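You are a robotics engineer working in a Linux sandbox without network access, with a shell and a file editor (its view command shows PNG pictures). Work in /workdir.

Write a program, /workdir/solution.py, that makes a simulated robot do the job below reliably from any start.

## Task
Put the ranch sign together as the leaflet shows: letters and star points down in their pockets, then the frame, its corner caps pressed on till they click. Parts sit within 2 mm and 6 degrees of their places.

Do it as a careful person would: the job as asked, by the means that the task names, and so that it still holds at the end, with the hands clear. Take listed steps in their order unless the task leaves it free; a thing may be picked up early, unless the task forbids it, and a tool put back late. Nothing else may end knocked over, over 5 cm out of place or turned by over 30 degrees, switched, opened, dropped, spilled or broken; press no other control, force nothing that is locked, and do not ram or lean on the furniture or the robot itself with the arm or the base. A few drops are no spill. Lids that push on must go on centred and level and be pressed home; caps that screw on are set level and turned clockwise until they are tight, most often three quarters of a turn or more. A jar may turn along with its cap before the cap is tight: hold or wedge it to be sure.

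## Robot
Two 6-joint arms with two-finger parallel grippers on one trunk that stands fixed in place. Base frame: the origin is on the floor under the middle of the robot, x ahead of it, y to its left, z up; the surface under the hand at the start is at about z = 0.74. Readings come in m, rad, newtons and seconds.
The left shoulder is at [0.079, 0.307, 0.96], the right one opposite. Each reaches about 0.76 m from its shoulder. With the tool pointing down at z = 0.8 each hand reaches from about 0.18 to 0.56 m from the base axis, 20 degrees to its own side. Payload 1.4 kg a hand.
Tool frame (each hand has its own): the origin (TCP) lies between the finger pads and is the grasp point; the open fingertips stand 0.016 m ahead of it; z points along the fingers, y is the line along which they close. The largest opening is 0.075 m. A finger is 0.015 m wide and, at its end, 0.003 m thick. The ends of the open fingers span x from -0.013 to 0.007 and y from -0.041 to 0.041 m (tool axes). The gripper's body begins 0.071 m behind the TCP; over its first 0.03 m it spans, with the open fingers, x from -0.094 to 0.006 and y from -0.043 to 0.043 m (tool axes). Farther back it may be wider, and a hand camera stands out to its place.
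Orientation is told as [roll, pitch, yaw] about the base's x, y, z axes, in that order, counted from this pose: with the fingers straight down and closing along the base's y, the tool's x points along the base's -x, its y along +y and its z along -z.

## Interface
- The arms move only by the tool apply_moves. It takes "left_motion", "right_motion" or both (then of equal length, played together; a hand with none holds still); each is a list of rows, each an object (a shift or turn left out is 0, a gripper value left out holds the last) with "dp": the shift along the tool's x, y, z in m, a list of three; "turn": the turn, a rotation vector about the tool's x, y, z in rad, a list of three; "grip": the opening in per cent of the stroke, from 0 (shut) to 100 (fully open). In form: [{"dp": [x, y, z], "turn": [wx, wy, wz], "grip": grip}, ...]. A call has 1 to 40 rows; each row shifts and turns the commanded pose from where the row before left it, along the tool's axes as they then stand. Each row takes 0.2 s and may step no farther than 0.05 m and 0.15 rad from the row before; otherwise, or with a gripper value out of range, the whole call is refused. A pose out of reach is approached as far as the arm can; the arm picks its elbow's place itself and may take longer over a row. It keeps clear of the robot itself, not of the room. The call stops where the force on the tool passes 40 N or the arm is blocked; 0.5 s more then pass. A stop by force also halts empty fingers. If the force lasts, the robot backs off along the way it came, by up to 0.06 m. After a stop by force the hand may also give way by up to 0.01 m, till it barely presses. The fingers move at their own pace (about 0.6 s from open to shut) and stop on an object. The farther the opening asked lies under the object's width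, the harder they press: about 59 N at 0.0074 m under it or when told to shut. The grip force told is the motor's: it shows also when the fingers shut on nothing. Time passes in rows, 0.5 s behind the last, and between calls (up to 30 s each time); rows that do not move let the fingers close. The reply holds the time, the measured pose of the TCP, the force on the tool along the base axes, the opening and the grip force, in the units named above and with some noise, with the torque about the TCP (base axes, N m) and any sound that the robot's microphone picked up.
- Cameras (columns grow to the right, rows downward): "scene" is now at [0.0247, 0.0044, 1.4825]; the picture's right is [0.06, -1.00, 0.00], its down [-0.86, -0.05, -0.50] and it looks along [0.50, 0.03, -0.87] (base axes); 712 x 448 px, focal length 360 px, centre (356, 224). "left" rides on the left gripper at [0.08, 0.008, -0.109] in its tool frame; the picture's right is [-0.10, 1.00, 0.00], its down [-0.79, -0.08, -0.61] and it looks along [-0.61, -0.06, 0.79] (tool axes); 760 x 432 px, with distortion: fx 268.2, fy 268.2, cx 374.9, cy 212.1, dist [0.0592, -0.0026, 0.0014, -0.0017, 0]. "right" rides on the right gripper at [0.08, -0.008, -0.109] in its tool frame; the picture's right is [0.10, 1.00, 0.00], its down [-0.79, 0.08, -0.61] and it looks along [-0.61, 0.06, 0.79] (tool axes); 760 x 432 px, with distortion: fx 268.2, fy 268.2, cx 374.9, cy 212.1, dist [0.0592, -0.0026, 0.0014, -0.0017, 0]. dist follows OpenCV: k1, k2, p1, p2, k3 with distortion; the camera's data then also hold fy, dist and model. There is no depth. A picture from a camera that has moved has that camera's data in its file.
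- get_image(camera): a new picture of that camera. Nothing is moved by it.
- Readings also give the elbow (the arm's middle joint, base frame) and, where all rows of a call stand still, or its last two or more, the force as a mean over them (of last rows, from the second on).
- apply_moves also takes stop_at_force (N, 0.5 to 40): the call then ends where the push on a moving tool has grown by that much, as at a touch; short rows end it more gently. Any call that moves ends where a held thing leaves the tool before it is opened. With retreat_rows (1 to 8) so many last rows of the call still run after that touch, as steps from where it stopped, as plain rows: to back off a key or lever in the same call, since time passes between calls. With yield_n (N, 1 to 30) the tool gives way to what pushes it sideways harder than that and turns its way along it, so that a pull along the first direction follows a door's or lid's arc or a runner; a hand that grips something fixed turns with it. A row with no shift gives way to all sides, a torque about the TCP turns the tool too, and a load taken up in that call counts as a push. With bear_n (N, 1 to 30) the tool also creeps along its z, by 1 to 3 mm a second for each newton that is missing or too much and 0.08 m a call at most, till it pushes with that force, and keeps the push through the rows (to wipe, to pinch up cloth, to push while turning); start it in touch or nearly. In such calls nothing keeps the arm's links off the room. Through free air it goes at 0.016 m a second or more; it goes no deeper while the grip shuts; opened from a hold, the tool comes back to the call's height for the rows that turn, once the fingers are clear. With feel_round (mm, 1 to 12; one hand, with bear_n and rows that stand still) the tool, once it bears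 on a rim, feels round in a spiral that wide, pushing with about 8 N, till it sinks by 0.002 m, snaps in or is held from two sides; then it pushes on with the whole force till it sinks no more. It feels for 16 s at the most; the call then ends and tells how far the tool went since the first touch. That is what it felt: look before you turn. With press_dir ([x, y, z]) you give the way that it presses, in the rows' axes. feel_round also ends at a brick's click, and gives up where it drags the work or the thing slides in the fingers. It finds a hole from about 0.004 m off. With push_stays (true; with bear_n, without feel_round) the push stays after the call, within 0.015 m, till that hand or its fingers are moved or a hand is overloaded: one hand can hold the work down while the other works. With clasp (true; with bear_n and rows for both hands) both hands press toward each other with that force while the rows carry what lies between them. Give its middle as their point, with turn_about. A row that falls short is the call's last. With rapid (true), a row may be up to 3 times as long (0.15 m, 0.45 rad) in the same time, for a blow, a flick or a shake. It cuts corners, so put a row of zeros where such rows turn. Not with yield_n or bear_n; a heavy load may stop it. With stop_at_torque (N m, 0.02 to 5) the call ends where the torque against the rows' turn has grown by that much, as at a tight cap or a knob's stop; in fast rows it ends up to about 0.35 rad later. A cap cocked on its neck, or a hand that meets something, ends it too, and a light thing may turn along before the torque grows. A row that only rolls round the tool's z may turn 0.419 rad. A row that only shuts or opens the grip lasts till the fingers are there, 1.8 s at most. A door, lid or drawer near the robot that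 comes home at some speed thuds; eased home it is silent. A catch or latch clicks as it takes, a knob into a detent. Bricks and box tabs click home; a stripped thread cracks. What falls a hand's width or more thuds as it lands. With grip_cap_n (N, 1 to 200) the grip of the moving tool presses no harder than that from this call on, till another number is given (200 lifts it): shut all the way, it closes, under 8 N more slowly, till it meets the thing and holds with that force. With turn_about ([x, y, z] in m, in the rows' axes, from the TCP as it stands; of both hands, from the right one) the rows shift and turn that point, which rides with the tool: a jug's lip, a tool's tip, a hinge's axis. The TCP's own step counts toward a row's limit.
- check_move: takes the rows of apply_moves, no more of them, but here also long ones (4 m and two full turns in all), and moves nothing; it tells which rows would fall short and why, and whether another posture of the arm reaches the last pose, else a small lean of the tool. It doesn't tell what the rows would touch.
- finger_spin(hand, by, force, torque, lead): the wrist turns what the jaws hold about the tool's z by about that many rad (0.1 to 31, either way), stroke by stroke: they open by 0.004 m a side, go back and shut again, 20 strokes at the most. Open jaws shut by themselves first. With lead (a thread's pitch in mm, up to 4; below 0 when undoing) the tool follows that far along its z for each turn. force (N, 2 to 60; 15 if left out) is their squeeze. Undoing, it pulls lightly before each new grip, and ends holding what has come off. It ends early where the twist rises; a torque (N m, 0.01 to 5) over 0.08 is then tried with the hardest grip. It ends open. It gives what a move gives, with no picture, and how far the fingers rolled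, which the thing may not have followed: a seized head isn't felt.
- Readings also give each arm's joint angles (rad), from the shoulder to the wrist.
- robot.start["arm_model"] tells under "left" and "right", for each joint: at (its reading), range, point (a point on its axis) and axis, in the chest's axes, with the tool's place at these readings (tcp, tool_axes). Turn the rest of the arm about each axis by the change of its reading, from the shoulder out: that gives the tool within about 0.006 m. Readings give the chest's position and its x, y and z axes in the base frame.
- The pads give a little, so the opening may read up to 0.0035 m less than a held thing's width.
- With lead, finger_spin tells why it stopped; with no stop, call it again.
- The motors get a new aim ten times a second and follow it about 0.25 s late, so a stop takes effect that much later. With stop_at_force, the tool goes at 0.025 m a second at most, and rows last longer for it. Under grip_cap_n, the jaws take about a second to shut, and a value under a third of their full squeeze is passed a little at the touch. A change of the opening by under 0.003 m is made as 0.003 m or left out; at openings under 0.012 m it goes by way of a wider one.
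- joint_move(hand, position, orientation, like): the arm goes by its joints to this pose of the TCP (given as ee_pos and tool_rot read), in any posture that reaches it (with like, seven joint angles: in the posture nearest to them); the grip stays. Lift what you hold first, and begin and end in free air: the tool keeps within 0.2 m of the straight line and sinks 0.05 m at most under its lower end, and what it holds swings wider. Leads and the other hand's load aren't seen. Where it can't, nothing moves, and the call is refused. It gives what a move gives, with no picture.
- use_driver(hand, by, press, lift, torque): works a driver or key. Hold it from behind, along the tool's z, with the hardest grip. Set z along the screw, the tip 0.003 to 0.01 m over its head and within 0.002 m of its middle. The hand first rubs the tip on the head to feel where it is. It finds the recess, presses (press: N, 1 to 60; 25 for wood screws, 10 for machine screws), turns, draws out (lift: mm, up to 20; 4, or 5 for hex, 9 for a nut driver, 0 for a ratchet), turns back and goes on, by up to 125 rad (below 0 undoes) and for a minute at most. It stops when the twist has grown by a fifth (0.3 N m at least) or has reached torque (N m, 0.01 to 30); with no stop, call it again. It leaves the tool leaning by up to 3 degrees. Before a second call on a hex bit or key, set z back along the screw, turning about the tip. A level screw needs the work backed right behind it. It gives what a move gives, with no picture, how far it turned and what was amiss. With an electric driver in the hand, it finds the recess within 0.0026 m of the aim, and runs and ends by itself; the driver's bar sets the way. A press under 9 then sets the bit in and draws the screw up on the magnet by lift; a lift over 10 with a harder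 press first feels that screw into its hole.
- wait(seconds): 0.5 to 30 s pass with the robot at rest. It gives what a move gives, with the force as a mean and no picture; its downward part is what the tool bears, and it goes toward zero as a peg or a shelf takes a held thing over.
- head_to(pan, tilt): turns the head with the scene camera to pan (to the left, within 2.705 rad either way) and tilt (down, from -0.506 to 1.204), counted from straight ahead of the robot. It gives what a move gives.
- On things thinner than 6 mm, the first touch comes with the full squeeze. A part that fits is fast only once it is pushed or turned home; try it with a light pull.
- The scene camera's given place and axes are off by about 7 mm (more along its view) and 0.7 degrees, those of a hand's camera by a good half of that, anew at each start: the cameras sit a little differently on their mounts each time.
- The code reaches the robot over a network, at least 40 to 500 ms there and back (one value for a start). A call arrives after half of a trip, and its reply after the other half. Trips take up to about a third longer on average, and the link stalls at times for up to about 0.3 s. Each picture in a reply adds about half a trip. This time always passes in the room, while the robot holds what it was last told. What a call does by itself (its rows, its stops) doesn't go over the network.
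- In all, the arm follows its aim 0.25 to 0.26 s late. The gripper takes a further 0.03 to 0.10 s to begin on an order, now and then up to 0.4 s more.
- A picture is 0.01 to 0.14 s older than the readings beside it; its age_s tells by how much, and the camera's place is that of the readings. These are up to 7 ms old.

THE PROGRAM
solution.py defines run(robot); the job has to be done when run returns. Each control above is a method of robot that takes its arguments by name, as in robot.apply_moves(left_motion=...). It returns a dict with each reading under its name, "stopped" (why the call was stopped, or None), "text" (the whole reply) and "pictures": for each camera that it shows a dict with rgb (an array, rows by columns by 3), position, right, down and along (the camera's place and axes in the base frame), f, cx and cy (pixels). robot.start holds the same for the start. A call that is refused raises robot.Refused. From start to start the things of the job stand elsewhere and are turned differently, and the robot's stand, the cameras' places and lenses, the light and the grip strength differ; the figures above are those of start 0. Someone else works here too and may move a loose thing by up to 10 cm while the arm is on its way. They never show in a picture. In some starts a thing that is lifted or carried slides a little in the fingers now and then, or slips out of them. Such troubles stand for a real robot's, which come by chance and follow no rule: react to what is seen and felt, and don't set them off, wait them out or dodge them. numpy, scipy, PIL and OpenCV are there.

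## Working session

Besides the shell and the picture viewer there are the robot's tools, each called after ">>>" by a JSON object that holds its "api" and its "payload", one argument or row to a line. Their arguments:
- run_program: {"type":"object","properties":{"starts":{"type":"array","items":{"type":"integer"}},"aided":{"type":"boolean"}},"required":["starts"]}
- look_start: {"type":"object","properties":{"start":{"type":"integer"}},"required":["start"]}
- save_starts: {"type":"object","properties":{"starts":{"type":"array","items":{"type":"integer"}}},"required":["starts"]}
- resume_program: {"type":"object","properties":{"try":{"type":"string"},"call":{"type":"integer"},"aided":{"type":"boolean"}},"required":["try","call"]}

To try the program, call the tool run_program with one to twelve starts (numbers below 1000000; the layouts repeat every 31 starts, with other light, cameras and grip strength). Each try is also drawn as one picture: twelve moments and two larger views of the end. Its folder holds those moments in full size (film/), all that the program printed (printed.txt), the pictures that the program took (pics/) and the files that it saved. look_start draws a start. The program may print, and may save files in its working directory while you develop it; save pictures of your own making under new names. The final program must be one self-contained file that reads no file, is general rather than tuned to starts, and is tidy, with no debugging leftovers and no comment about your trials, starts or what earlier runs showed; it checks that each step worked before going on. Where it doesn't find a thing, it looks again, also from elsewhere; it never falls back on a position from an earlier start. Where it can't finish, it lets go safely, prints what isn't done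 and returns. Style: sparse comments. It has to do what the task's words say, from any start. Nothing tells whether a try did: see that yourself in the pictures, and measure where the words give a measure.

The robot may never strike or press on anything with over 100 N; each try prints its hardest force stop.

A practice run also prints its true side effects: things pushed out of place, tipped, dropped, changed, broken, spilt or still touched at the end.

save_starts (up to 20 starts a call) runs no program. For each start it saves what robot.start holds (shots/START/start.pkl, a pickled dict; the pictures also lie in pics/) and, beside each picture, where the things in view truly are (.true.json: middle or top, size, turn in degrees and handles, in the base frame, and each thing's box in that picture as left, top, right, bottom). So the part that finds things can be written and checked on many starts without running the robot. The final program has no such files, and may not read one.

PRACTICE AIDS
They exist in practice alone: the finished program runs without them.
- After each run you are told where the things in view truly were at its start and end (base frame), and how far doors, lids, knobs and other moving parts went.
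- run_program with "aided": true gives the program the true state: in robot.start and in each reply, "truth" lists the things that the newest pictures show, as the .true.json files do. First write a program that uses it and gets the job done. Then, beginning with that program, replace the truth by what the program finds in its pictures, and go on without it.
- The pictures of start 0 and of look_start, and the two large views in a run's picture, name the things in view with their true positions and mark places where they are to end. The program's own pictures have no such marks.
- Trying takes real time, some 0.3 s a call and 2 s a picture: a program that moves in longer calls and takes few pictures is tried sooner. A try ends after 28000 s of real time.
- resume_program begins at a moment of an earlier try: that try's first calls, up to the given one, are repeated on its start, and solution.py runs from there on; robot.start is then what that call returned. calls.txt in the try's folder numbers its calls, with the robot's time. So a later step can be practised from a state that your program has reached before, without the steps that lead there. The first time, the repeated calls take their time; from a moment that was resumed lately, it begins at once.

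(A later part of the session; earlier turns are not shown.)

```bash
cd /workdir; wc -l src/*.py; ls runs | tail -20; cat src/i_job.py
```

```text
    98 src/a_geom.py
    72 src/b_mesh.py
   142 src/c_parts.py
   221 src/d_view.py
   316 src/e_arm.py
   229 src/f_bench.py
   225 src/g_survey.py
   366 src/h_plan.py
   406 src/i_job.py
  2075 total
013_start3
013_start4
014_start0
014_start19
014_start4
015_start31
015_start35
015_start43
015_start44
015_start55
015_start59
016_start42
016_start48
016_start50
017_start33
017_start38
017_start42
017_start48
017_start49
017_start50


# ---------------------------------------------------------------- the job

STAGES = (LETTER_KINDS, [STAR], [SHORT], [LONG], [CAP])
PARKS = {"left": tool((0.28, 0.49, 1.08), 0.72, 0.7), "right": tool((0.33, -0.39, 1.08), -0.32, 0.7)}
HEAD_TURNS = ((0.0, 0.95), (0.25, 1.0), (-0.25, 0.9))
STILL = (0, 0, 0)
MISHAPS = (Trouble, ValueError, IndexError, cv2.error)


class Job:
    def __init__(self, robot):
        self.link = Link(robot)
        self.arms = [Arm(self.link, side) for side in PARKS]
        self.bench, self.busy, self.last, self.stale = None, None, None, True
        self.ready, self.sour, self.setbacks = set(), Counter(), []

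    def move_to(self, arm, T, opening=None):
        arm.travel(T, self.bench.blocks(arm.held), opening)

    def park(self):
        if self.busy:
            self.move_to(self.busy, PARKS[self.busy.side])
        self.busy = None

    def look(self):
        """Finds the loose parts anew with the head's camera. Those that have moved are doubted."""
        self.park()
        hands = [apply(arm.at, HAND_POINTS + HAND_OPENS * arm.width) for arm in self.arms]
        first, trusted = self.bench is None, []
        if not first:
            trusted = [p for p in self.bench.loose() if not p.doubted]
            self.bench.parts = [p for p in self.bench.parts if p.place is not None or p.sure]
        for pan, tilt in HEAD_TURNS:
            self.link.call("head_to", pan=pan, tilt=tilt)
            survey = Survey(self.link.picture("scene"), self.bench, hands)
            if survey.camera is not None:
                break
        else:
            raise Trouble("the board isn't in sight")
        bench, found = survey.bench, survey.loose_parts()
        for part in found:
            part.doubted = not first and not any(alike(part, p) for p in trusted)
        bench.parts += found
        bench.others = survey.obstacles(bench.parts)
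        self.bench, self.stale = bench, False
        note('look', bench.board[:2, 3], len(bench.parts), len(bench.others), bool(bench.leaflet), [(p.kind.name, round(float(p.score), 2), p.doubted) for p in found if p.score < 0.7 or p.doubted])  #DEV

    def search(self, kinds):
        """Looks over the table with the hands' cameras for parts that the head's camera doesn't show."""
        for arm in sorted(self.arms, key=lambda arm: arm is not self.busy):
            self.use(arm)
            for far, heading, lean in ((0.34, -0.5, 0), (0.38, 0.15, 0), (0.5, -0.2, 0.4)):
                spot = arm.body.shoulder + rz(heading * arm.sign) @ (far, 0, -0.03)
                self.move_to(arm, tool(spot, heading * arm.sign, lean), 0)
                sight = Sight(self.bench, arm)
                sight.board(1)
                hand = apply(arm.at, np.vstack([shape.V for shape in sight.hand]))
                found = Survey(sight.view, self.bench, [hand], arm.body.camera(), kinds).loose_parts()
                note('search', [(p.kind.name, round(float(p.score), 2), p.T[:2, 3]) for p in found])  #DEV
                for part in found:
                    part.doubted = True
                self.bench.parts += found
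                if found:
                    return
        self.bench.ruled_out, self.stale = [], True

    def examine(self, part):
        """Sees from close by how a doubted part lies, or rules it out."""
        used, guess = [], Part(part.kind, part.T)
        note('%.0f' % self.link.now['clock'], 'EXAMINE', part.kind.name, part.T[:2, 3], end=' ')  #DEV
        self.setbacks.append(guess)
        for _ in range(2):
            arm, T = viewpoint(self.bench, self.arms, self.busy, part.T[:3, 3], used)
            self.use(arm)
            self.move_to(arm, T, STROKE)
            sight = Sight(self.bench, arm)
            sight.board(1)
            if sight.recognise(part):
                note('is', ([part.kind.whole] + TUMBLED).index(part.kind), truth_of(part, part.T))  #DEV
                part.sure, part.doubted = True, False
                return
            part.kind, part.T, used = guess.kind, guess.T, [T]
        note('RULED OUT', truth_of(part, part.T))  #DEV
        self.bench.parts.remove(part)
        self.bench.ruled_out.append(guess)
        self.stale = True

    def use(self, arm):
        """Lets this arm work; the first time, it looks at the board from several sides to learn where it is."""
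        if self.busy is not arm:
            self.park()
        self.busy = arm
        if arm in self.ready:
            return
        way = (self.bench.board[:3, 3] - arm.body.shoulder)[:2]
        far, heading, seen = norm(way), np.arctan2(way[1], way[0]), 0
        for k, (short, most, z, turn, lean) in enumerate(((0.12, 0.42, 0.89, 0, 0), (0.05, 0.47, 0.84, 0.7, 0),
                                                          (0.05, 0.47, 0.84, -0.7, 0), (0, 0.58, 0.83, 0, 0.55))):
            spot = arm.body.shoulder[:2] + way / far * np.clip(far - short, 0.27, most)
            self.move_to(arm, tool((*spot, z), heading + turn * arm.sign, lean))
            sight = Sight(self.bench, arm)
            if k == 0:
                sight.own_hand()
            seen += sight.board(8)
        note('calibrated', arm.side, seen)  #DEV
        if seen < 3:
            raise Trouble("the hand's camera doesn't find the board")
        self.ready.add(arm)

    def find(self, arm, part, T, opening):
        """Goes to the tool pose T and finds the part from there."""
        self.move_to(arm, T, opening)
        sight = Sight(self.bench, arm)
        sight.board(1)
        start = part.T
        for loose in (5, 12):
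            turn = bool(part.kind.period) * loose * 0.025 / max(part.kind.radius, 0.025) + 0.01
            arm.body.mark(start, spread(loose, loose, 0, 0, 0, turn))
            if sight.lying(part):
                return
        raise Trouble("the part isn't where it was")

    def take(self, move):
        arm, part, grasp = move.arm, move.part, move.grasp
        part.T = move.start
        gap = room(self.bench.blocks(part), np.array([part.T @ grasp.T]), grasp.width + 0.008)[0]
        self.find(arm, part, shift(z=RISE) @ part.T @ grasp.T, grasp.width + np.clip(0.006 + 2 * gap, 0.005, 0.014))
        arm.go(part.T @ grasp.T)
        Sight(self.bench, arm).lying(part)
        if arm.land(part.T @ grasp.T, apply(inv(grasp.T), grasp.pinch)) > 0.004:
            raise Trouble("the fingers don't get down round the part")
        for force in (12, 200):
            arm.grip(0, force)
            note('w%.1f' % ((arm.width - grasp.width) * 1e3), end=' ')  #DEV
            if not -0.004 - 0.003 * (part.kind in TUMBLED) < arm.width - grasp.width < (0.002 if force > 12 else 0.005):
                arm.grip(grasp.width + 0.01)
                raise Trouble("the fingers didn't close on the part")
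        note()  #DEV
        arm.held, arm.grasp = part, grasp.squeezed(inv(arm.at) @ part.T)
        arm.taken, self.link.clicked = arm.grasp, False

    def hover(self, arm, T):
        """Brings the held part to T and measures it and the board from there."""
        T = T @ inv(arm.grasp)
        if norm((arm.at - T)[:2, 3]) < 0.02:
            arm.go(shift(z=T[2, 3] - arm.at[2, 3]) @ arm.at, 0.01)
            arm.go(T)
        else:
            self.move_to(arm, T)
        if arm.width < 0.009:
            raise Trouble("the part has left the fingers")
        sight = Sight(self.bench, arm)
        sight.board()
        sight.in_hand()

    def let_go(self, arm, T, spare):
        part, arm.held = arm.held, None
        part.T, part.sure = T, True
        arm.grip(arm.width + spare)
        arm.go(shift(*RISE * T[:3, 2]) @ arm.at, 0.012)

    def set_down(self, arm, T):
        self.hover(arm, shift(z=0.012) @ T)
        down, middle = shift(z=-0.001) @ T @ inv(arm.grasp), arm.grasp[:3, 3]
        arm.work([(4, down, STILL, middle), (3, down, (0, 0, -2.5), middle)])
        note('down', mmdeg(inv(T) @ arm.at @ arm.grasp))  #DEV
        if tilt_of(T) < 0.1:
            self.let_go(arm, level(arm.at @ arm.grasp, T[2, 3]), 0.009)
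        else:
            part = arm.held
            self.let_go(arm, T, 0.006)
            self.doubt(part)

    def doubt(self, part):
        part.sure, part.doubted, self.stale = False, True, True

    def seat(self, arm, goal, entry):
        """Dips one corner into the pocket, slides it home, lays the part level and wiggles it down."""
        back, corner, middle = inv(arm.grasp), apply(arm.grasp, entry.point), arm.grasp[:3, 3]
        axes = goal[:3, :3] @ np.array([-entry.across, -entry.along, (0, 0, -1), np.cross(entry.across, (0, 0, 1))]).T
        home = (0, 0, -POCKET, 0)
        steps = [(5, (1, 1, -1, 1), (0, 0, 0, 0), corner), (2, (1, 1, -1.2, 1), (0, 0, 2.5, 0), corner),
                 (4, (0, 1, -2.5, 1), (3, 0.5, 2.5, 0), corner), (4, (0, 0, -4, 1), (1.5, 3.5, 3, 0), corner),
                 (5, (0, 0, -POCKET, 0.4), (2, 2, 4, 0), corner), (3, home, (0, 0, 5, 0), middle)]
        steps += [(2, (*home, yaw), (a, 0, 6, b), middle)
                  for yaw, a, b in ((2, -2.5, 0), (-2, 0, 2.5), (-2, 2.5, 0), (2, 0, -2.5))]
        steps += [(3, home, (0, 0, 1, 0), middle)]
        arm.work([(rows, goal @ entry.pose(*state) @ back, axes @ force, point) for rows, state, force, point in steps])
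        note('end', mmdeg(inv(goal) @ arm.at @ arm.grasp), end=' ')  #DEV
        return (arm.at @ arm.grasp - goal)[2, 3] < (0.002 if arm.held.kind is STAR else 0.0032)

    def thread(self, arm, goal, entry):
        """Catches the pin with the part's near hole, then any other pin with its far hole, and sinks it."""
        back, mouth, span = inv(arm.grasp), apply(arm.grasp, entry.point), -2 * entry.point[0]
        axes, link = goal[:3, :3] * (entry.way, 1, -1), self.link

        def play(steps, share=0.0):
            point = apply(arm.grasp, entry.point + (share * span, 0, 0))
            arm.work([(rows, goal @ entry.pose(*state) @ back, axes @ force, point) for rows, state, force in steps])
            note('(%.1f %.1f %.1f)' % tuple((apply(inv(goal) @ arm.at, mouth) - (entry.point[0], 0, entry.top)) * 1e3), end=' ')  #DEV
            return (apply(inv(goal) @ arm.at, mouth) - (0, 0, entry.top))[1:] / MM

        def wiggle(state, side, down, y=0.0):
            return [(1, state, (side * np.cos(a), side * np.sin(a) + y, down)) for a in np.arange(1, 9) * np.pi / 4]

        for y in (0, 2.2, -2.2):
            side, touch = play([(3, (-3.5, y, 4, 1), STILL)] * bool(y) + [(5, (-3.5, y, -2.5, 1), STILL)])
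            y, low = y + 0.5 * (y - side), min(touch, 0) - 6
            level_off = (1.5, y, low, 0.4 * bool(span))
            steps = [(1, (-3.5, y, touch, 1), (0, 0, 1.8)), (6, (5, y, touch - 1.2, 1), (1.5, 0, 1.8)),
                     (4, level_off, (1.5, 0, 2.5))] + wiggle(level_off, 1.5, 2.5) + [(1, level_off, (0, 0, 1.5))]
            sunk = play(steps)[1]
            if sunk < min(touch - 3.2, -3.5) or sunk < -6 or link.clicked:
                break
        else:
            play([(3, (0, 0, 3, 0.5), STILL)])
            return link.clicked
        if not span:
            for force in (12, 20, 28):
                if not link.clicked:
                    play([(4, (0, 0, -8.5, 0), (0, 0, force)), (1, (0, 0, -8.5, 0), (0, 0, force))])
            play([(3, (0, 0, -8.5, 0), (0, 0, 1))])
            if not link.clicked:
                play([(3, (0, 0, -4, 0), STILL)])
            return link.clicked
        end = (0, 0, -entry.depth, 0)
        outward = np.sign(axes[:, 1] @ (goal - self.bench.board)[:3, 3])
        for swing in (0.011, -0.015):
            play([(rows, (0, 0, -7, 0, k * swing / span), (0, 0, 1.5)) for rows, k in ((4, 0), (4, 1), (9, -1), (4, 0))], 0.3)
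            play([(6, end, (0, 0, 1.5))] + 2 * wiggle(end, 3, 2.5, outward) + [(2, end, (0, 0, 1))], 0.3)
            off = inv(goal) @ arm.at @ arm.grasp
            note('end', mmdeg(off), end=' ')  #DEV
            if off[2, 3] < entry.top - entry.point[2] - entry.depth * MM + 0.0035:
                return True
        return False

    def fit_in(self, move):
        arm, part, goal = move.arm, move.part, move.end
        for k in range(3):
            entry = move.entries[k % len(move.entries)]
            note('  try', ENTRIES[part.kind].index(entry), end=' ')  #DEV
            self.hover(arm, goal @ entry.hover)
            clicked = part.kind is CAP and self.link.clicked
            if clicked or (self.seat if isinstance(entry, Entry) else self.thread)(arm, goal, entry):
                note('HOME')  #DEV
                part.place = move.place
                self.let_go(arm, goal, 0.005)
                if part.kind is not CAP and not self.shows_home(arm, [part]):
                    self.inspect([part])
                note('  LEFT', part.place is not None, truth_of(part, goal))  #DEV
                return
            note('FAIL')  #DEV
        raise Trouble("the part doesn't go in")

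    def shows_home(self, arm, parts):
        """Those of these placed parts that the hand's camera shows flat down in their places."""
        sight = Sight(self.bench, arm)
        arm.body.P[21:27, 21:27] += np.diag(spread(1, 1, 1, 0.3, 0.3, 0.3) ** 2)
        sight.board()
        home = []
        for part in parts:
            rise, part.shown = sight.rise(part)
            if rise < (0.003 if part.kind in RAILS else 0.0023):
                home.append(part)
        return home

    def inspect(self, parts):
        """Looks at each end of these placed parts; what doesn't show home from two sides is loose again."""
        spots = [(p, apply(p.T, (x, 0, 0))) for p in parts
                 for x in ((-0.8 * p.kind.radius, 0.8 * p.kind.radius) if p.kind in RAILS else (0,))]
        doubted = []
        while spots:
            part, point = spots[0]
            arm, T = viewpoint(self.bench, self.arms, self.busy, point, [T for p, T in doubted if p is part])
            self.use(arm)
            self.move_to(arm, T, STROKE)
            near = [spot for spot in spots if norm(spot[1] - point) < 0.065]
            home = self.shows_home(arm, {p for p, _ in near})
            note('inspected', part.kind.name, len(home), len(near))  #DEV
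            spots = [s for s in spots if not (s[0] in home and any(s is n for n in near))]
            if part not in home:
                doubted.append((part, T))
                if sum(p is part for p, _ in doubted) == 2:
                    note('LOOSE', part.kind.name, truth_of(part, part.T))  #DEV
                    part.T, part.place, part.doubted = part.shown, None, True
                    spots = [s for s in spots if s[0] is not part]

    def put_down(self, move):
        """Gets rid of a part that is still in the hand."""
        arm, part = move.arm, move.part
        try:
            if part.kind is CAP and self.link.clicked:
                part.place = move.place
                self.let_go(arm, move.end, 0.005)
            elif arm.width > move.grasp.width - 0.007:
                planner = Planner(self.bench, self.arms, part, self.sour)
                way = planner.refuge(np.where([hold == (arm, move.grasp) for hold in planner.holds], 0, np.inf))
                self.set_down(arm, way[1] if way else move.start)
        except MISHAPS:
            arm.grip(move.grasp.width + 0.01)
        finally:
            arm.held = None

    def carry(self, move):
        arm, part = move.arm, move.part
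        note('%.0f' % self.link.now['clock'], part.kind.name, arm.side, 'lean', round(move.grasp.lean / DEG), 'to', move.place, end=' ')  #DEV
        self.use(arm)
        try:
            self.take(move)
            if move.place is None:
                self.set_down(arm, move.end)
            else:
                self.fit_in(move)
            self.last = part
        except MISHAPS:
            note('\nTROUBLE', *mishap())  #DEV
            self.sour[arm, move.grasp] += 2
            if arm.held:
                self.put_down(move)
            if part.place is None:
                self.doubt(part)
            self.stale = True

    def draw(self, drag):
        arm, part, tip = drag.arm, drag.part, drag.point
        note('%.0f' % self.link.now['clock'], 'DRAG', part.kind.name, arm.side, round(tilt_of(drag.hand @ pose(DOWN)) / DEG), part.T[:2, 3], drag.touch * 1e3, end=' ')  #DEV
        self.use(arm)
        try:
            self.find(arm, part, viewpoint(self.bench, [arm], arm, part.T[:3, 3])[1], 0)
            self.move_to(arm, shift(z=0.03) @ drag.start)
            Sight(self.bench, arm).lying(part)
            arm.go(shift(z=0.01) @ drag.start)
            Sight(self.bench, arm).lying(part)
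            arm.settle(shift(z=0.01) @ drag.start)
            note('over', (apply(arm.at, tip) - apply(drag.start, tip)) * 1e3, end=' ')  #DEV
            down = np.array([0, 0, -2.0])
            arm.work([(4, drag.start, STILL, tip), (2, drag.start, down, tip)])
            note('on', (apply(arm.at, tip) - apply(drag.start, tip)) * 1e3, end=' ')  #DEV
            Sight(self.bench, arm)  #DEV
            arm.work([(14, drag.stroke @ drag.start, down - drag.out, tip)])
            note('off', (apply(arm.at, tip) - apply(drag.start, tip)) * 1e3)  #DEV
            Sight(self.bench, arm)  #DEV
            arm.go(shift(*RISE * np.array([0, 0, 1]) + 0.004 * drag.out) @ arm.at, 0.012)
        finally:
            self.doubt(part)

    def advance(self, kinds):
        """Takes one step with the handiest loose part of these kinds."""
        bench = self.bench
        tried = {p: sum(alike(p, spot) for spot in self.setbacks) for p in bench.loose(kinds)}
        parts = sorted(tried, key=lambda p: (tried[p] // 3, p is not self.last, p.T[2, 3] < FACE_Z - 0.01,
                                             KINDS.index(p.kind.whole), norm((p.T - bench.board)[:2, 3])))
        for part in parts:
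            if part.doubted:
                return self.examine(part)
            move = tried[part] % 5 != 4 and Planner(bench, self.arms, part, self.sour).best()
            if move:
                return self.carry(move)
        for part in parts:
            drag = best_drag(bench, self.arms, part)
            if drag:
                return self.draw(drag)
        for part in parts:
            self.doubt(part)
        if not parts:
            self.search(kinds)

    def complete(self, kinds):
        """Works till all parts of these kinds show home."""
        checked, self.stale = False, True
        for _ in range(8 * sum(len(kind.places) for kind in kinds) + 12):
            try:
                if self.stale:
                    self.look()
                if self.bench.lacking(kinds):
                    checked = False
                    self.advance(kinds)
                elif checked or kinds == [CAP]:
                    return True
                else:
                    self.inspect([p for kind in kinds for p in self.bench.placed(kind).values()])
                    checked = True
            except MISHAPS:
                note('\nTROUBLE!', *mishap())  #DEV
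                self.stale = True
        return False

    def run(self):
        for arm in self.arms:
            try:
                arm.jump(PARKS[arm.side])
            except Trouble:
                arm.go(PARKS[arm.side], 0.04)
        done = all(self.complete(kinds) for kinds in dev_stages(STAGES))
        for _ in range(3):
            with suppress(*MISHAPS):
                self.park()
        if not done:
            lacking = Counter(kind.name for kind in (self.bench.lacking(KINDS) if self.bench else KINDS))
            print("Not done. Still to be placed:", ", ".join(f"{name} x{n}" for name, n in lacking.items()) or "none, but unchecked")


def run(robot):
    Job(robot).run()
```

```bash
cd /workdir; cat src/h_plan.py
```

```text
# ---------------------------------------------------------------- grasps

PAD = np.array([(6.3, 15.5), (-4.5, 15.5), (-17.5, 1.6), (-52, -41), (6.3, -41)])
LEANS = (-30, -15, 0, 10, 20, 28, 35, 41, 46)
RISE = 0.045


def hand_points():
    """Points on the hand (tool axes), and the way each goes as the jaws open."""
    points = []
    for z in (15.5, 12, 8, 4, 0, -6, -16, -30, -45, -60):
        back = np.interp(-z, -PAD[1:4, 1], PAD[1:4, 0])
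        thick = np.interp(-z, (-15.5, 12, 54), (2.8, 7.4, 25))
        points += [(x, way * thick, z, way) for x in np.linspace(back, 6.3, 6 if z > -10 else 4) for way in (-1, 1)]
        points += [(x, 0, z, way) for x in (back, 6.3) for way in (-1, 1)]
    points += [(x, y, z, 0) for x in (-94, -45, 6) for y in (-50, 0, 50) for z in (-68, -120)]
    points += [(x, y, z, 0) for x in (66, 98) for y in (-24, 0, 24) for z in (-102, -130)]
    points += [(35, y, -125, 0) for y in (-15, 15)] + [(x, y, -185, 0) for x, y in circle(48, -44, 0, 6)]
    points = np.array(points, float)
    return points[:, :3] * MM, np.outer(points[:, 3], (0, 0.5, 0))


HAND_POINTS, HAND_OPENS = hand_points()


class Grasp:
    """A way to hold a part: the tool's pose in the part's frame, from figures in mm and degrees."""

    def __init__(self, x, y, heading, width, cost, tip, top, lean):
        self.lean, self.width, self.cost = lean * DEG, width * MM, cost + (lean / (45 if lean > 0 else 30)) ** 2
        ahead, _, up = apply(tool((0, 0, 0), 0, self.lean), np.insert(PAD, 1, 0, 1)).T
        low = up.min()
        cut = [ahead[k - 1] + (ahead[k] - ahead[k - 1]) * (h - up[k - 1]) / (up[k] - up[k - 1])
               for h in [low + 0.55 * (top - tip)] for k in range(len(up)) if (up[k] > h) != (up[k - 1] > h)]
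        self.pinch = np.array([x, y, (tip + top) / 2]) * MM
        self.T = flat(x * MM, y * MM, tip * MM, heading * DEG) @ tool((-np.mean(cut) * MM, 0, -low * MM), 0, self.lean)

    def squeezed(self, seen):
        """The part's pose in the tool's frame once the pads have centred it and turned it square."""
        ideal = inv(self.T)
        point, turn = apply(seen, self.pinch), to_vec(seen @ self.T)[4]
        point[1] = apply(ideal, self.pinch)[1]
        return pose(ry(turn) @ ideal[:3, :3], point) @ shift(*-self.pinch)


def grasp_table(pinches, tip, top, turns=(0, 180)):
    return [Grasp(x, y, heading + turn, width, cost, tip - 2.5 * (lean > 38), top, lean)
            for x, y, heading, width, cost in pinches for turn in turns for lean in LEANS]


UPRIGHTS = [(0, 0, 90, 40, 0), (14.5, 0, 0, 52, 0.6), (-14.5, 0, 0, 52, 0.6)]
GRASPS = {kind: grasp_table(pinches, 7.5, 18) for kind, pinches in zip(LETTER_KINDS, (
    [(-1, 10, 90, 38, 0.2), (-14.5, 0, 0, 52, 0.6)],
    [(-s * 1.9, -19.8, 90 + s * 15.1, 40.5, 0.3) for s in (-1, 1)],
    UPRIGHTS, [(0, 13, 90, 40, 0.4), (0, -13, 90, 40, 0.4), (0, 0, 0, 52, 0)], UPRIGHTS))}
GRASPS[STAR] = grasp_table([(-s * 1.35, -4, 90 + s * 17.4, 20.8, 0) for s in (-1, 1)], 8, 17.5)
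GRASPS[SHORT] = grasp_table([(-65, 0, 0, 22, 0), (-40, 0, 0, 22, 0.5)], 6, 16, [0])
GRASPS[LONG] = grasp_table([(-110, 0, 0, 22, 0), (-85, 0, 0, 22, 0.5)], 6, 16, [0])
GRASPS[CAP] = grasp_table([(0, 0, 0, 19.8, 0)], 5.5, 12, [0])
GRASPS.update({lie: grasp_table([(0, lie.pinch, 90, np.ptp(lie.outline[:, 0]) / MM, 0)], 5, 16) for lie in TUMBLED})


def rolled(lie):
    """A tumbled part's pose when it is held past its balance, with its edge or the finger under it just down."""
    R = ry(-62 * DEG)
    return pose(R, (0.012, 0, -(np.vstack([lie.shape.V, (lie.outline[:, 0].min() - 0.004, 0, 0.005)]) @ R[2]).min()))


class Entry:
    """A way into a pocket: tilted, one corner first, which then slides against its walls (mm and degrees).

    The part rises from that corner steeply in the direction across, and gently in the direction along.
    """

    def __init__(self, corner, across, along, steep=10, off=3.5):
        self.point, self.across, self.along = (np.array([*v, 0.0]) for v in (np.array(corner) * MM, across, along))
        slope = (steep * self.across + 4 * self.along) * DEG
        self.tilt, self.off = np.array([slope[1], -slope[0], 0]), off * MM
        self.hover, self.cost = self.pose(1, 1, 14, 1), 0
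        self.stations = np.array([self.pose(1, 1, -1, 1), np.eye(4)])

    def pose(self, across, along, height, tilt, yaw=0.0):
        """The part's pose in its place's frame; height is the corner's, above the board's face."""
        spot = self.point + self.off * (across * self.across + along * self.along) + (0, 0, (POCKET + height) * MM)
        return to_pose(np.r_[spot, tilt * self.tilt + (0, 0, yaw * DEG)]) @ shift(*-self.point)


class Threading:
    """A way onto a pin, for the hole whose mouth is at this point of the part (mm and degrees).

    The part comes down pitched, so that the pin's edge dips into the hole and stops it as it slides on.
    """

    def __init__(self, x, z, top, pitch, bank=0):
        self.point, self.top, self.pitch, self.bank = np.array([x, 0, z]) * MM, top * MM, pitch * DEG, bank * DEG
        self.depth, self.way = top - z if abs(bank) <= 5 else 5, np.sign(pitch)
        self.hover, self.cost = self.pose(-3.5, 0, 10, 1), abs(bank) / 4 + (abs(bank) > 5)
        self.stations = np.array([self.pose(0, 0, 0, 1), self.pose(0, 0, -self.depth, 0)])

    def pose(self, x, y, height, tilt, yaw=0.0):
        """The part's pose in its place's frame; height is the mouth's, above the pin's top."""
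        spot = (self.point[0] + self.way * x * MM, y * MM, self.top + height * MM)
        return pose(rz(yaw) @ ry(-tilt * self.pitch) @ rx(self.bank), spot) @ shift(*-self.point)


def corner_entries(x, y, signs=((-1, -1), (-1, 1), (1, -1), (1, 1))):
    return [Entry((a * x, b * y), (-a, 0), (0, -b)) for a, b in signs]


BANKS = (0, 3, -3, 5, -5, 9, -9, 13, -13, 17, -17)
ENTRIES = dict(zip(LETTER_KINDS, (
    corner_entries(20, 26, [(-1, -1), (-1, 1)]) + corner_entries(18, 19, [(1, 1)]),
    [Entry((a * x, -26 * b), (-0.966 * a, -0.26), (-0.26 * a * b, 0.966 * b))
     for a in (-1, 1) for x, b in ((21, 1), (7, -1))],
    corner_entries(20, 26, [(-1, -1), (1, 1)]), corner_entries(20, 18), corner_entries(20, 26))))
ENTRIES[STAR] = [Entry((0, -23.25), (0, 1), (0, 0), 12, 7)]
ENTRIES[SHORT] = [Threading(-103, 0, PIN_TOP, 8, bank) for bank in BANKS]
ENTRIES[LONG] = [Threading(-149, 8, PIN_TOP, 8, bank) for bank in BANKS]
ENTRIES[CAP] = [Threading(0, 0, PIN_TOP - 16, pitch) for pitch in (13, -13)]


# ---------------------------------------------------------------- routes

def room(blocks, T, opening):
    """The hand's clearance at each of these tool poses; what isn't a fingertip is held to a wider berth."""
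    X = (HAND_POINTS + HAND_OPENS * np.reshape(opening, (-1, 1, 1))) @ T[:, :3, :3].transpose(0, 2, 1)
    X = X + T[:, None, :3, 3]
    gap, low, high = X[..., 2] - TABLE_Z + 0.002, X.min(1) - 0.02, X.max(1) + 0.02
    for block in blocks:
        near = ((low < (*block.corners.max(0), block.top)) & (high > (*block.corners.min(0), 0))).all(1)
        gap[near] = np.minimum(gap[near], block.gap(X[near]))
    return (gap - 0.004 * (HAND_POINTS[:, 2] < -0.02)).min(1)


def crowding(gap):
    return np.where(gap < -0.001, np.inf, 2 * np.maximum(1 - gap / 0.004, 0) ** 2)


def strain(arm, T, spare=0.004):
    """What it costs the arm to work at these tool poses; infinite where it can't."""
    cost = 0
    for lift in (0, 0.03):
        q, slack = arm.body.rough(shift(z=lift) @ T)
        margin = np.minimum(q - JOINT_LOW, JOINT_HIGH - q).min(-1)
        cost = cost + np.where((slack < spare) | (margin < 0.05), np.inf,
                               np.maximum(1 - slack / 0.04, 0) ** 2 + np.maximum(1 - margin / 0.25, 0) ** 2)
    return 0.75 * cost


def twins(kind, T):
    """The poses in which the part looks the same."""
    return np.array([T @ pose(rz(a)) for a in np.arange(0, 2 * np.pi - 1e-6, kind.period or 10 * DEG)])


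def rim_of(kind):
    P = hull(kind.outline)
    return np.vstack([np.linspace(a, b, 2 + int(norm(b - a) / 0.012)) for a, b in zip(P, np.roll(P, 1, 0))])


class Move:
    """One carry of a part: to its place, by one of the entries, or (with no place) to a spot on the way."""

    def __init__(self, part, arm, grasp, start, end, place=None, entries=()):
        self.part, self.arm, self.grasp, self.start, self.end = part, arm, grasp, start, end
        self.place, self.entries = place, entries


class Planner:
    """Weighs all ways to bring a part to a place, directly or set down between for another grasp."""

    RELAY, YAWS = 1.5, 18

    def __init__(self, bench, arms, part, sour):
        self.bench, self.part, self.kind, self.blocks = bench, part, part.kind, bench.blocks(part)
        self.holds = [(arm, grasp) for arm in arms for grasp in GRASPS[part.kind]]
        self.arms, self.tools = arms, np.array([grasp.T for _, grasp in self.holds])
        self.widths = np.array([grasp.width for _, grasp in self.holds])
        self.own = np.array([grasp.cost + sour[arm, grasp] for arm, grasp in self.holds])
        self.starts = twins(part.kind, part.T)
        self.taking = np.minimum(self.costs(self.starts, 0.008), self.costs(self.starts, 0.004) + 3)
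        if part.kind not in TUMBLED:
            self.ends = [(place, T) for place in bench.open_places(part.kind)
                         for T in twins(part.kind, bench.goal(part.kind, place))]
            self.entering = self.entry_costs()
            self.placing = self.entering.min((1, 2))

    def costs(self, poses, spare=None):
        """The cost of each hold with the part at each pose; with spare, also of the room round the open hand."""
        T = poses.reshape(-1, 4, 4) @ self.tools[:, None]
        cost = np.vstack([strain(arm, half) for arm, half in zip(self.arms, np.split(T, len(self.arms)))])
        if spare is not None:
            h, k = np.nonzero(np.isfinite(cost))
            cost[h, k] += crowding(room(self.blocks, T[h, k], self.widths[h] + spare))
        return cost.reshape(-1, *poses.shape[:-2])

    def entry_costs(self):
        entries, placed = ENTRIES[self.kind], self.bench.placed(self.kind)
        poses = np.array([[T @ entry.stations for entry in entries] for _, T in self.ends])
        cost = np.maximum(self.costs(poses[:, :, 0], 0), self.costs(poses[:, :, 1], 0.003))
        cost += np.array([entry.cost for entry in entries])
        cost += np.array([(grasp.lean / (32 * DEG)) ** 2 for _, grasp in self.holds])[:, None, None]
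        if self.kind is STAR and placed:
            cost += np.array([2.0 * all((place + k) % 5 not in placed for k in (-1, 1)) for place, _ in self.ends])[:, None]
        return cost

    def spots(self):
        """Poses on bare table or board, and how unhandy each is."""
        B, cell = self.bench.board, 0.002
        free = np.zeros((500, 700), np.uint8)

        def cells(X):
            return np.round(outline_at(X, inv(B)) / cell + (350, 250)).astype(np.int32)

        def paint(corners, value):
            cv2.fillConvexPoly(free, cells(corners), value)

        for outline, value in ((TABLE, 1), (box(0.179, 0.133), 0), (box(0.160, 0.114), 1)):
            paint(outline_at(outline, B), value)
        for kind in LETTER_KINDS + [STAR]:
            for T in kind.places:
                paint(hull(outline_at(kind.outline, B @ T)), 0)
        for block in self.blocks[2:]:
            paint(block.corners, 0)
        paint(box(0.21, 1), 0)
        free = cv2.distanceTransform(free, cv2.DIST_L2, 3) * cell
        grid = np.mgrid[-380:381:40, -180:141:40].reshape(2, -1).T * MM
        middles = [xy for xy in outline_at(grid, B) if free[tuple(cells(xy)[::-1])] > 0.025]
        turns = np.array([pose(rz(yaw_of(B) + 2 * np.pi * k / self.YAWS)) for k in range(self.YAWS)])
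        poses = np.array([shift(*xy, self.bench.floor(xy)) @ turns for xy in middles])
        at = cells(rim_of(self.kind) @ poses[..., :2, :2].swapaxes(-1, -2) + poses[..., None, :2, 3])
        gap = free[at[..., 1].clip(0, 499), at[..., 0].clip(0, 699)].min(-1)
        away = np.linalg.norm(poses[..., :2, 3] - B[:2, 3], axis=-1)
        return poses, np.where(gap < 0.012, np.inf, 2 * np.maximum(1 - gap / 0.028, 0) ** 2 + 2 * away)

    def refuge(self, first, attitude=np.eye(4)):
        """The best hold, given a first cost for each, and the pose to let the part go in with it; or None."""
        poses, unhandy = self.spots()
        poses = poses @ attitude
        cost = self.costs(poses) + unhandy + first[:, None, None]
        order = np.argsort(cost, None)[:np.isfinite(cost).sum()]
        for k in range(0, min(len(order), 6000), 300):
            h, spot, yaw = np.unravel_index(order[k:k + 300], cost.shape)
            gaps = room(self.blocks, poses[spot, yaw] @ self.tools[h], self.widths[h] + 0.008)
            total = cost[h, spot, yaw] + crowding(gaps)
            if np.isfinite(total.min()):
                return h[total.argmin()], poses[spot, yaw][total.argmin()]

    def relay(self):
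        """The cheapest start of a route by way of one or two spots: (cost, hold, spot's pose)."""
        poses, unhandy = self.spots()
        cost = self.costs(poses) + unhandy / 2
        checked, copies = np.zeros(cost.shape, bool), round(2 * np.pi / self.kind.period) if self.kind.period else self.YAWS
        first = self.own + self.taking.min(1) + self.RELAY

        def onward(rest):
            best = (cost + (self.own + rest)[:, None, None]).min(0)
            return np.tile(best.reshape(len(poses), copies, -1).min(1), copies)

        for _ in range(30):
            twice = (cost + onward(self.placing)).min((1, 2)) + 2 * self.RELAY
            total = cost + onward(np.minimum(self.placing, twice)) + first[:, None, None]
            h, spot, yaw = np.unravel_index(total.argmin(), total.shape)
            if checked[h, spot, yaw] or not np.isfinite(total[h, spot, yaw]):
                break
            hs, yaws = np.nonzero(np.isfinite(cost[:, spot]))
            cost[hs, spot, yaws] += crowding(room(self.blocks, poses[spot, yaws] @ self.tools[hs], self.widths[hs] + 0.008))
            checked[:, spot] = True
        return total[h, spot, yaw] if checked[h, spot, yaw] else np.inf, h, poses[spot, yaw]

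    def move(self, hold, *end):
        return Move(self.part, *self.holds[hold], self.starts[self.taking[hold].argmin()], *end)

    def best(self):
        self.total = 0  #DEV
        if self.kind in TUMBLED:
            way = self.refuge(self.own + self.taking.min(1), rolled(self.kind))
            return way and self.move(*way)
        if not np.isfinite(self.taking.min() + self.placing.min()):
            return None
        direct = self.own + self.taking.min(1) + self.placing
        h = direct.argmin()
        self.total = direct[h]  #DEV
        if direct[h] > (self.own + self.taking.min(1)).min() + (self.own + self.placing).min() + self.RELAY + 0.3:
            cost, hold, spot = self.relay()
            if cost < direct[h]:
                self.total = cost  #DEV
                return self.move(hold, spot)
        if not np.isfinite(direct[h]):
            return None
        k = self.entering[h].min(1).argmin()
        costs = self.entering[h, k]
        entries = [ENTRIES[self.kind][e] for e in np.argsort(costs) if costs[e] < costs.min() + 0.6]
        place, end = self.ends[k]
        return self.move(h, end, place, entries)


def hidden(blocks, arm, T, point):
    """Whether something tall stands between the hand's camera and a point."""
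    X = np.linspace((T @ arm.body.lens)[:3, 3], point, 16)
    return any(block.gap(X).min() < 0.004 for block in blocks if block.top > CEILING)


class Drag:
    """A stroke that draws a part along, with the back of a shut fingertip laid over its far edge."""

    WEDGE = 9.4 * DEG

    def __init__(self, part, arm, heading, length, lean, side, beyond):
        self.part, self.arm, self.out, self.stroke = part, arm, rz(heading)[:, 0], shift(*-length * rz(heading)[:, 0])
        kind, slope = part.kind, np.tan(np.pi / 2 - lean - self.WEDGE)
        ridges = np.linspace(*kind.shape.V[kind.shape.edges[:, :2].T], 17).reshape(-1, 3)
        ahead, aside, up = ((ridges - kind.hub) @ part.T[:3, :3].T @ rz(heading)).T
        k = np.argmax(up + slope * ahead - 0.08 * np.abs(aside))
        self.touch, self.point = ridges[k], np.array([-1.4, 2.8 * side, 15.5]) * MM
        self.hand = tool(beyond * (self.out - (0, 0, slope)), heading + side * np.pi / 2, 0, -side * lean) @ shift(*-self.point)
        tips = Block(kind.outline, 0).beside(self.touch - 0.6 * up[k] * self.out @ part.T[:3, :3]) > 0
        self.cost = (lean / (35 * DEG)) ** 2 + (aside[k] / 0.008) ** 2 + 2 * tips + 600 * (0.006 - beyond)

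    @property
    def start(self):
        return shift(*apply(self.part.T, self.touch)) @ self.hand


def best_drag(bench, arms, part):
    """The stroke that best brings a part within reach and into the open, or None."""
    blocks, ways, middle = bench.blocks(part), [], part.T[:3, 3]
    rim, table = np.insert(rim_of(part.kind), 2, 0.002, 1), Block(outline_at(TABLE, bench.board), 0)
    for heading, length in product(np.arange(0, 360, 10) * DEG, (0.05, 0.028)):
        path = np.array([shift(*-s * rz(heading)[:, 0]) for s in np.linspace(0, length, 5)])
        X = np.array([apply(T @ part.T, rim) for T in path])
        gaps = np.min([block.gap(X).min(1) for block in blocks if block.top > middle[2]], 0)
        if gaps.min() < min(gaps[0], 0.002) - MM or table.beside(X[-1]).max() > -0.01:
            continue
        if len({bench.floor(apply(T, middle)) for T in path}) > 1:
            continue
        for arm in arms:
            way = (middle - arm.body.shoulder)[:2]
            if way @ rz(heading)[:2, 0] < norm(way) - max(2 * (0.78 - norm(way)), 0.1):
                continue
            far = norm((apply(path[-1], middle) - arm.body.shoulder)[:2])
            cost = 3 * max(1 - gaps[-1] / 0.025, 0) ** 2 + 100 * max(far - 0.5, 0) + 20 * (0.05 - length)
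            for lean, side, beyond in product(np.array([30, 40, 47, 52, 56, 60, 63, 66]) * DEG, (-1, 1), (0.006, 0.0035)):
                drag = Drag(part, arm, heading, length, lean, side, beyond)
                effort = strain(arm, path @ drag.start, 0.001).max()
                if np.isfinite(effort):
                    ways.append((cost + effort + drag.cost + crowding(room(blocks, path @ drag.start, 0).min())
                                 + 2 * hidden(blocks, arm, drag.start, middle), drag))
    cost, drag = min(ways, key=lambda way: way[0], default=(np.inf, None))
    return drag if np.isfinite(cost) else None


def viewpoint(bench, arms, busy, point, used=()):
    """An arm and a tool pose from which its camera looks aslant at a point, not from the sides used before."""
    ways, blocks = [], bench.blocks()
    for arm, turn, lean in product(arms, (0, 0.8, -0.8), (0, 20, 35, 45, 55)):
        way = point - arm.body.shoulder
        T = tool(point, np.arctan2(way[1], way[0]) + turn, lean * DEG) @ shift(0.02, 0, -0.075)
        cost = strain(arm, T) + crowding(room(blocks, T[None], STROKE)[0] - 0.01) + 4 * hidden(blocks, arm, T, point)
        cost += abs(turn) + abs(lean - 20) / 30 + 3 * (arm is not busy)
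        ways.append((cost + 4 * any(norm(to_vec(inv(T) @ U)[3:]) < 0.6 for U in used), arm, T))
    cost, arm, T = min(ways, key=lambda way: way[0])
    if not np.isfinite(cost):
        raise Trouble("no hand gets a view of the part")
    return arm, T
```

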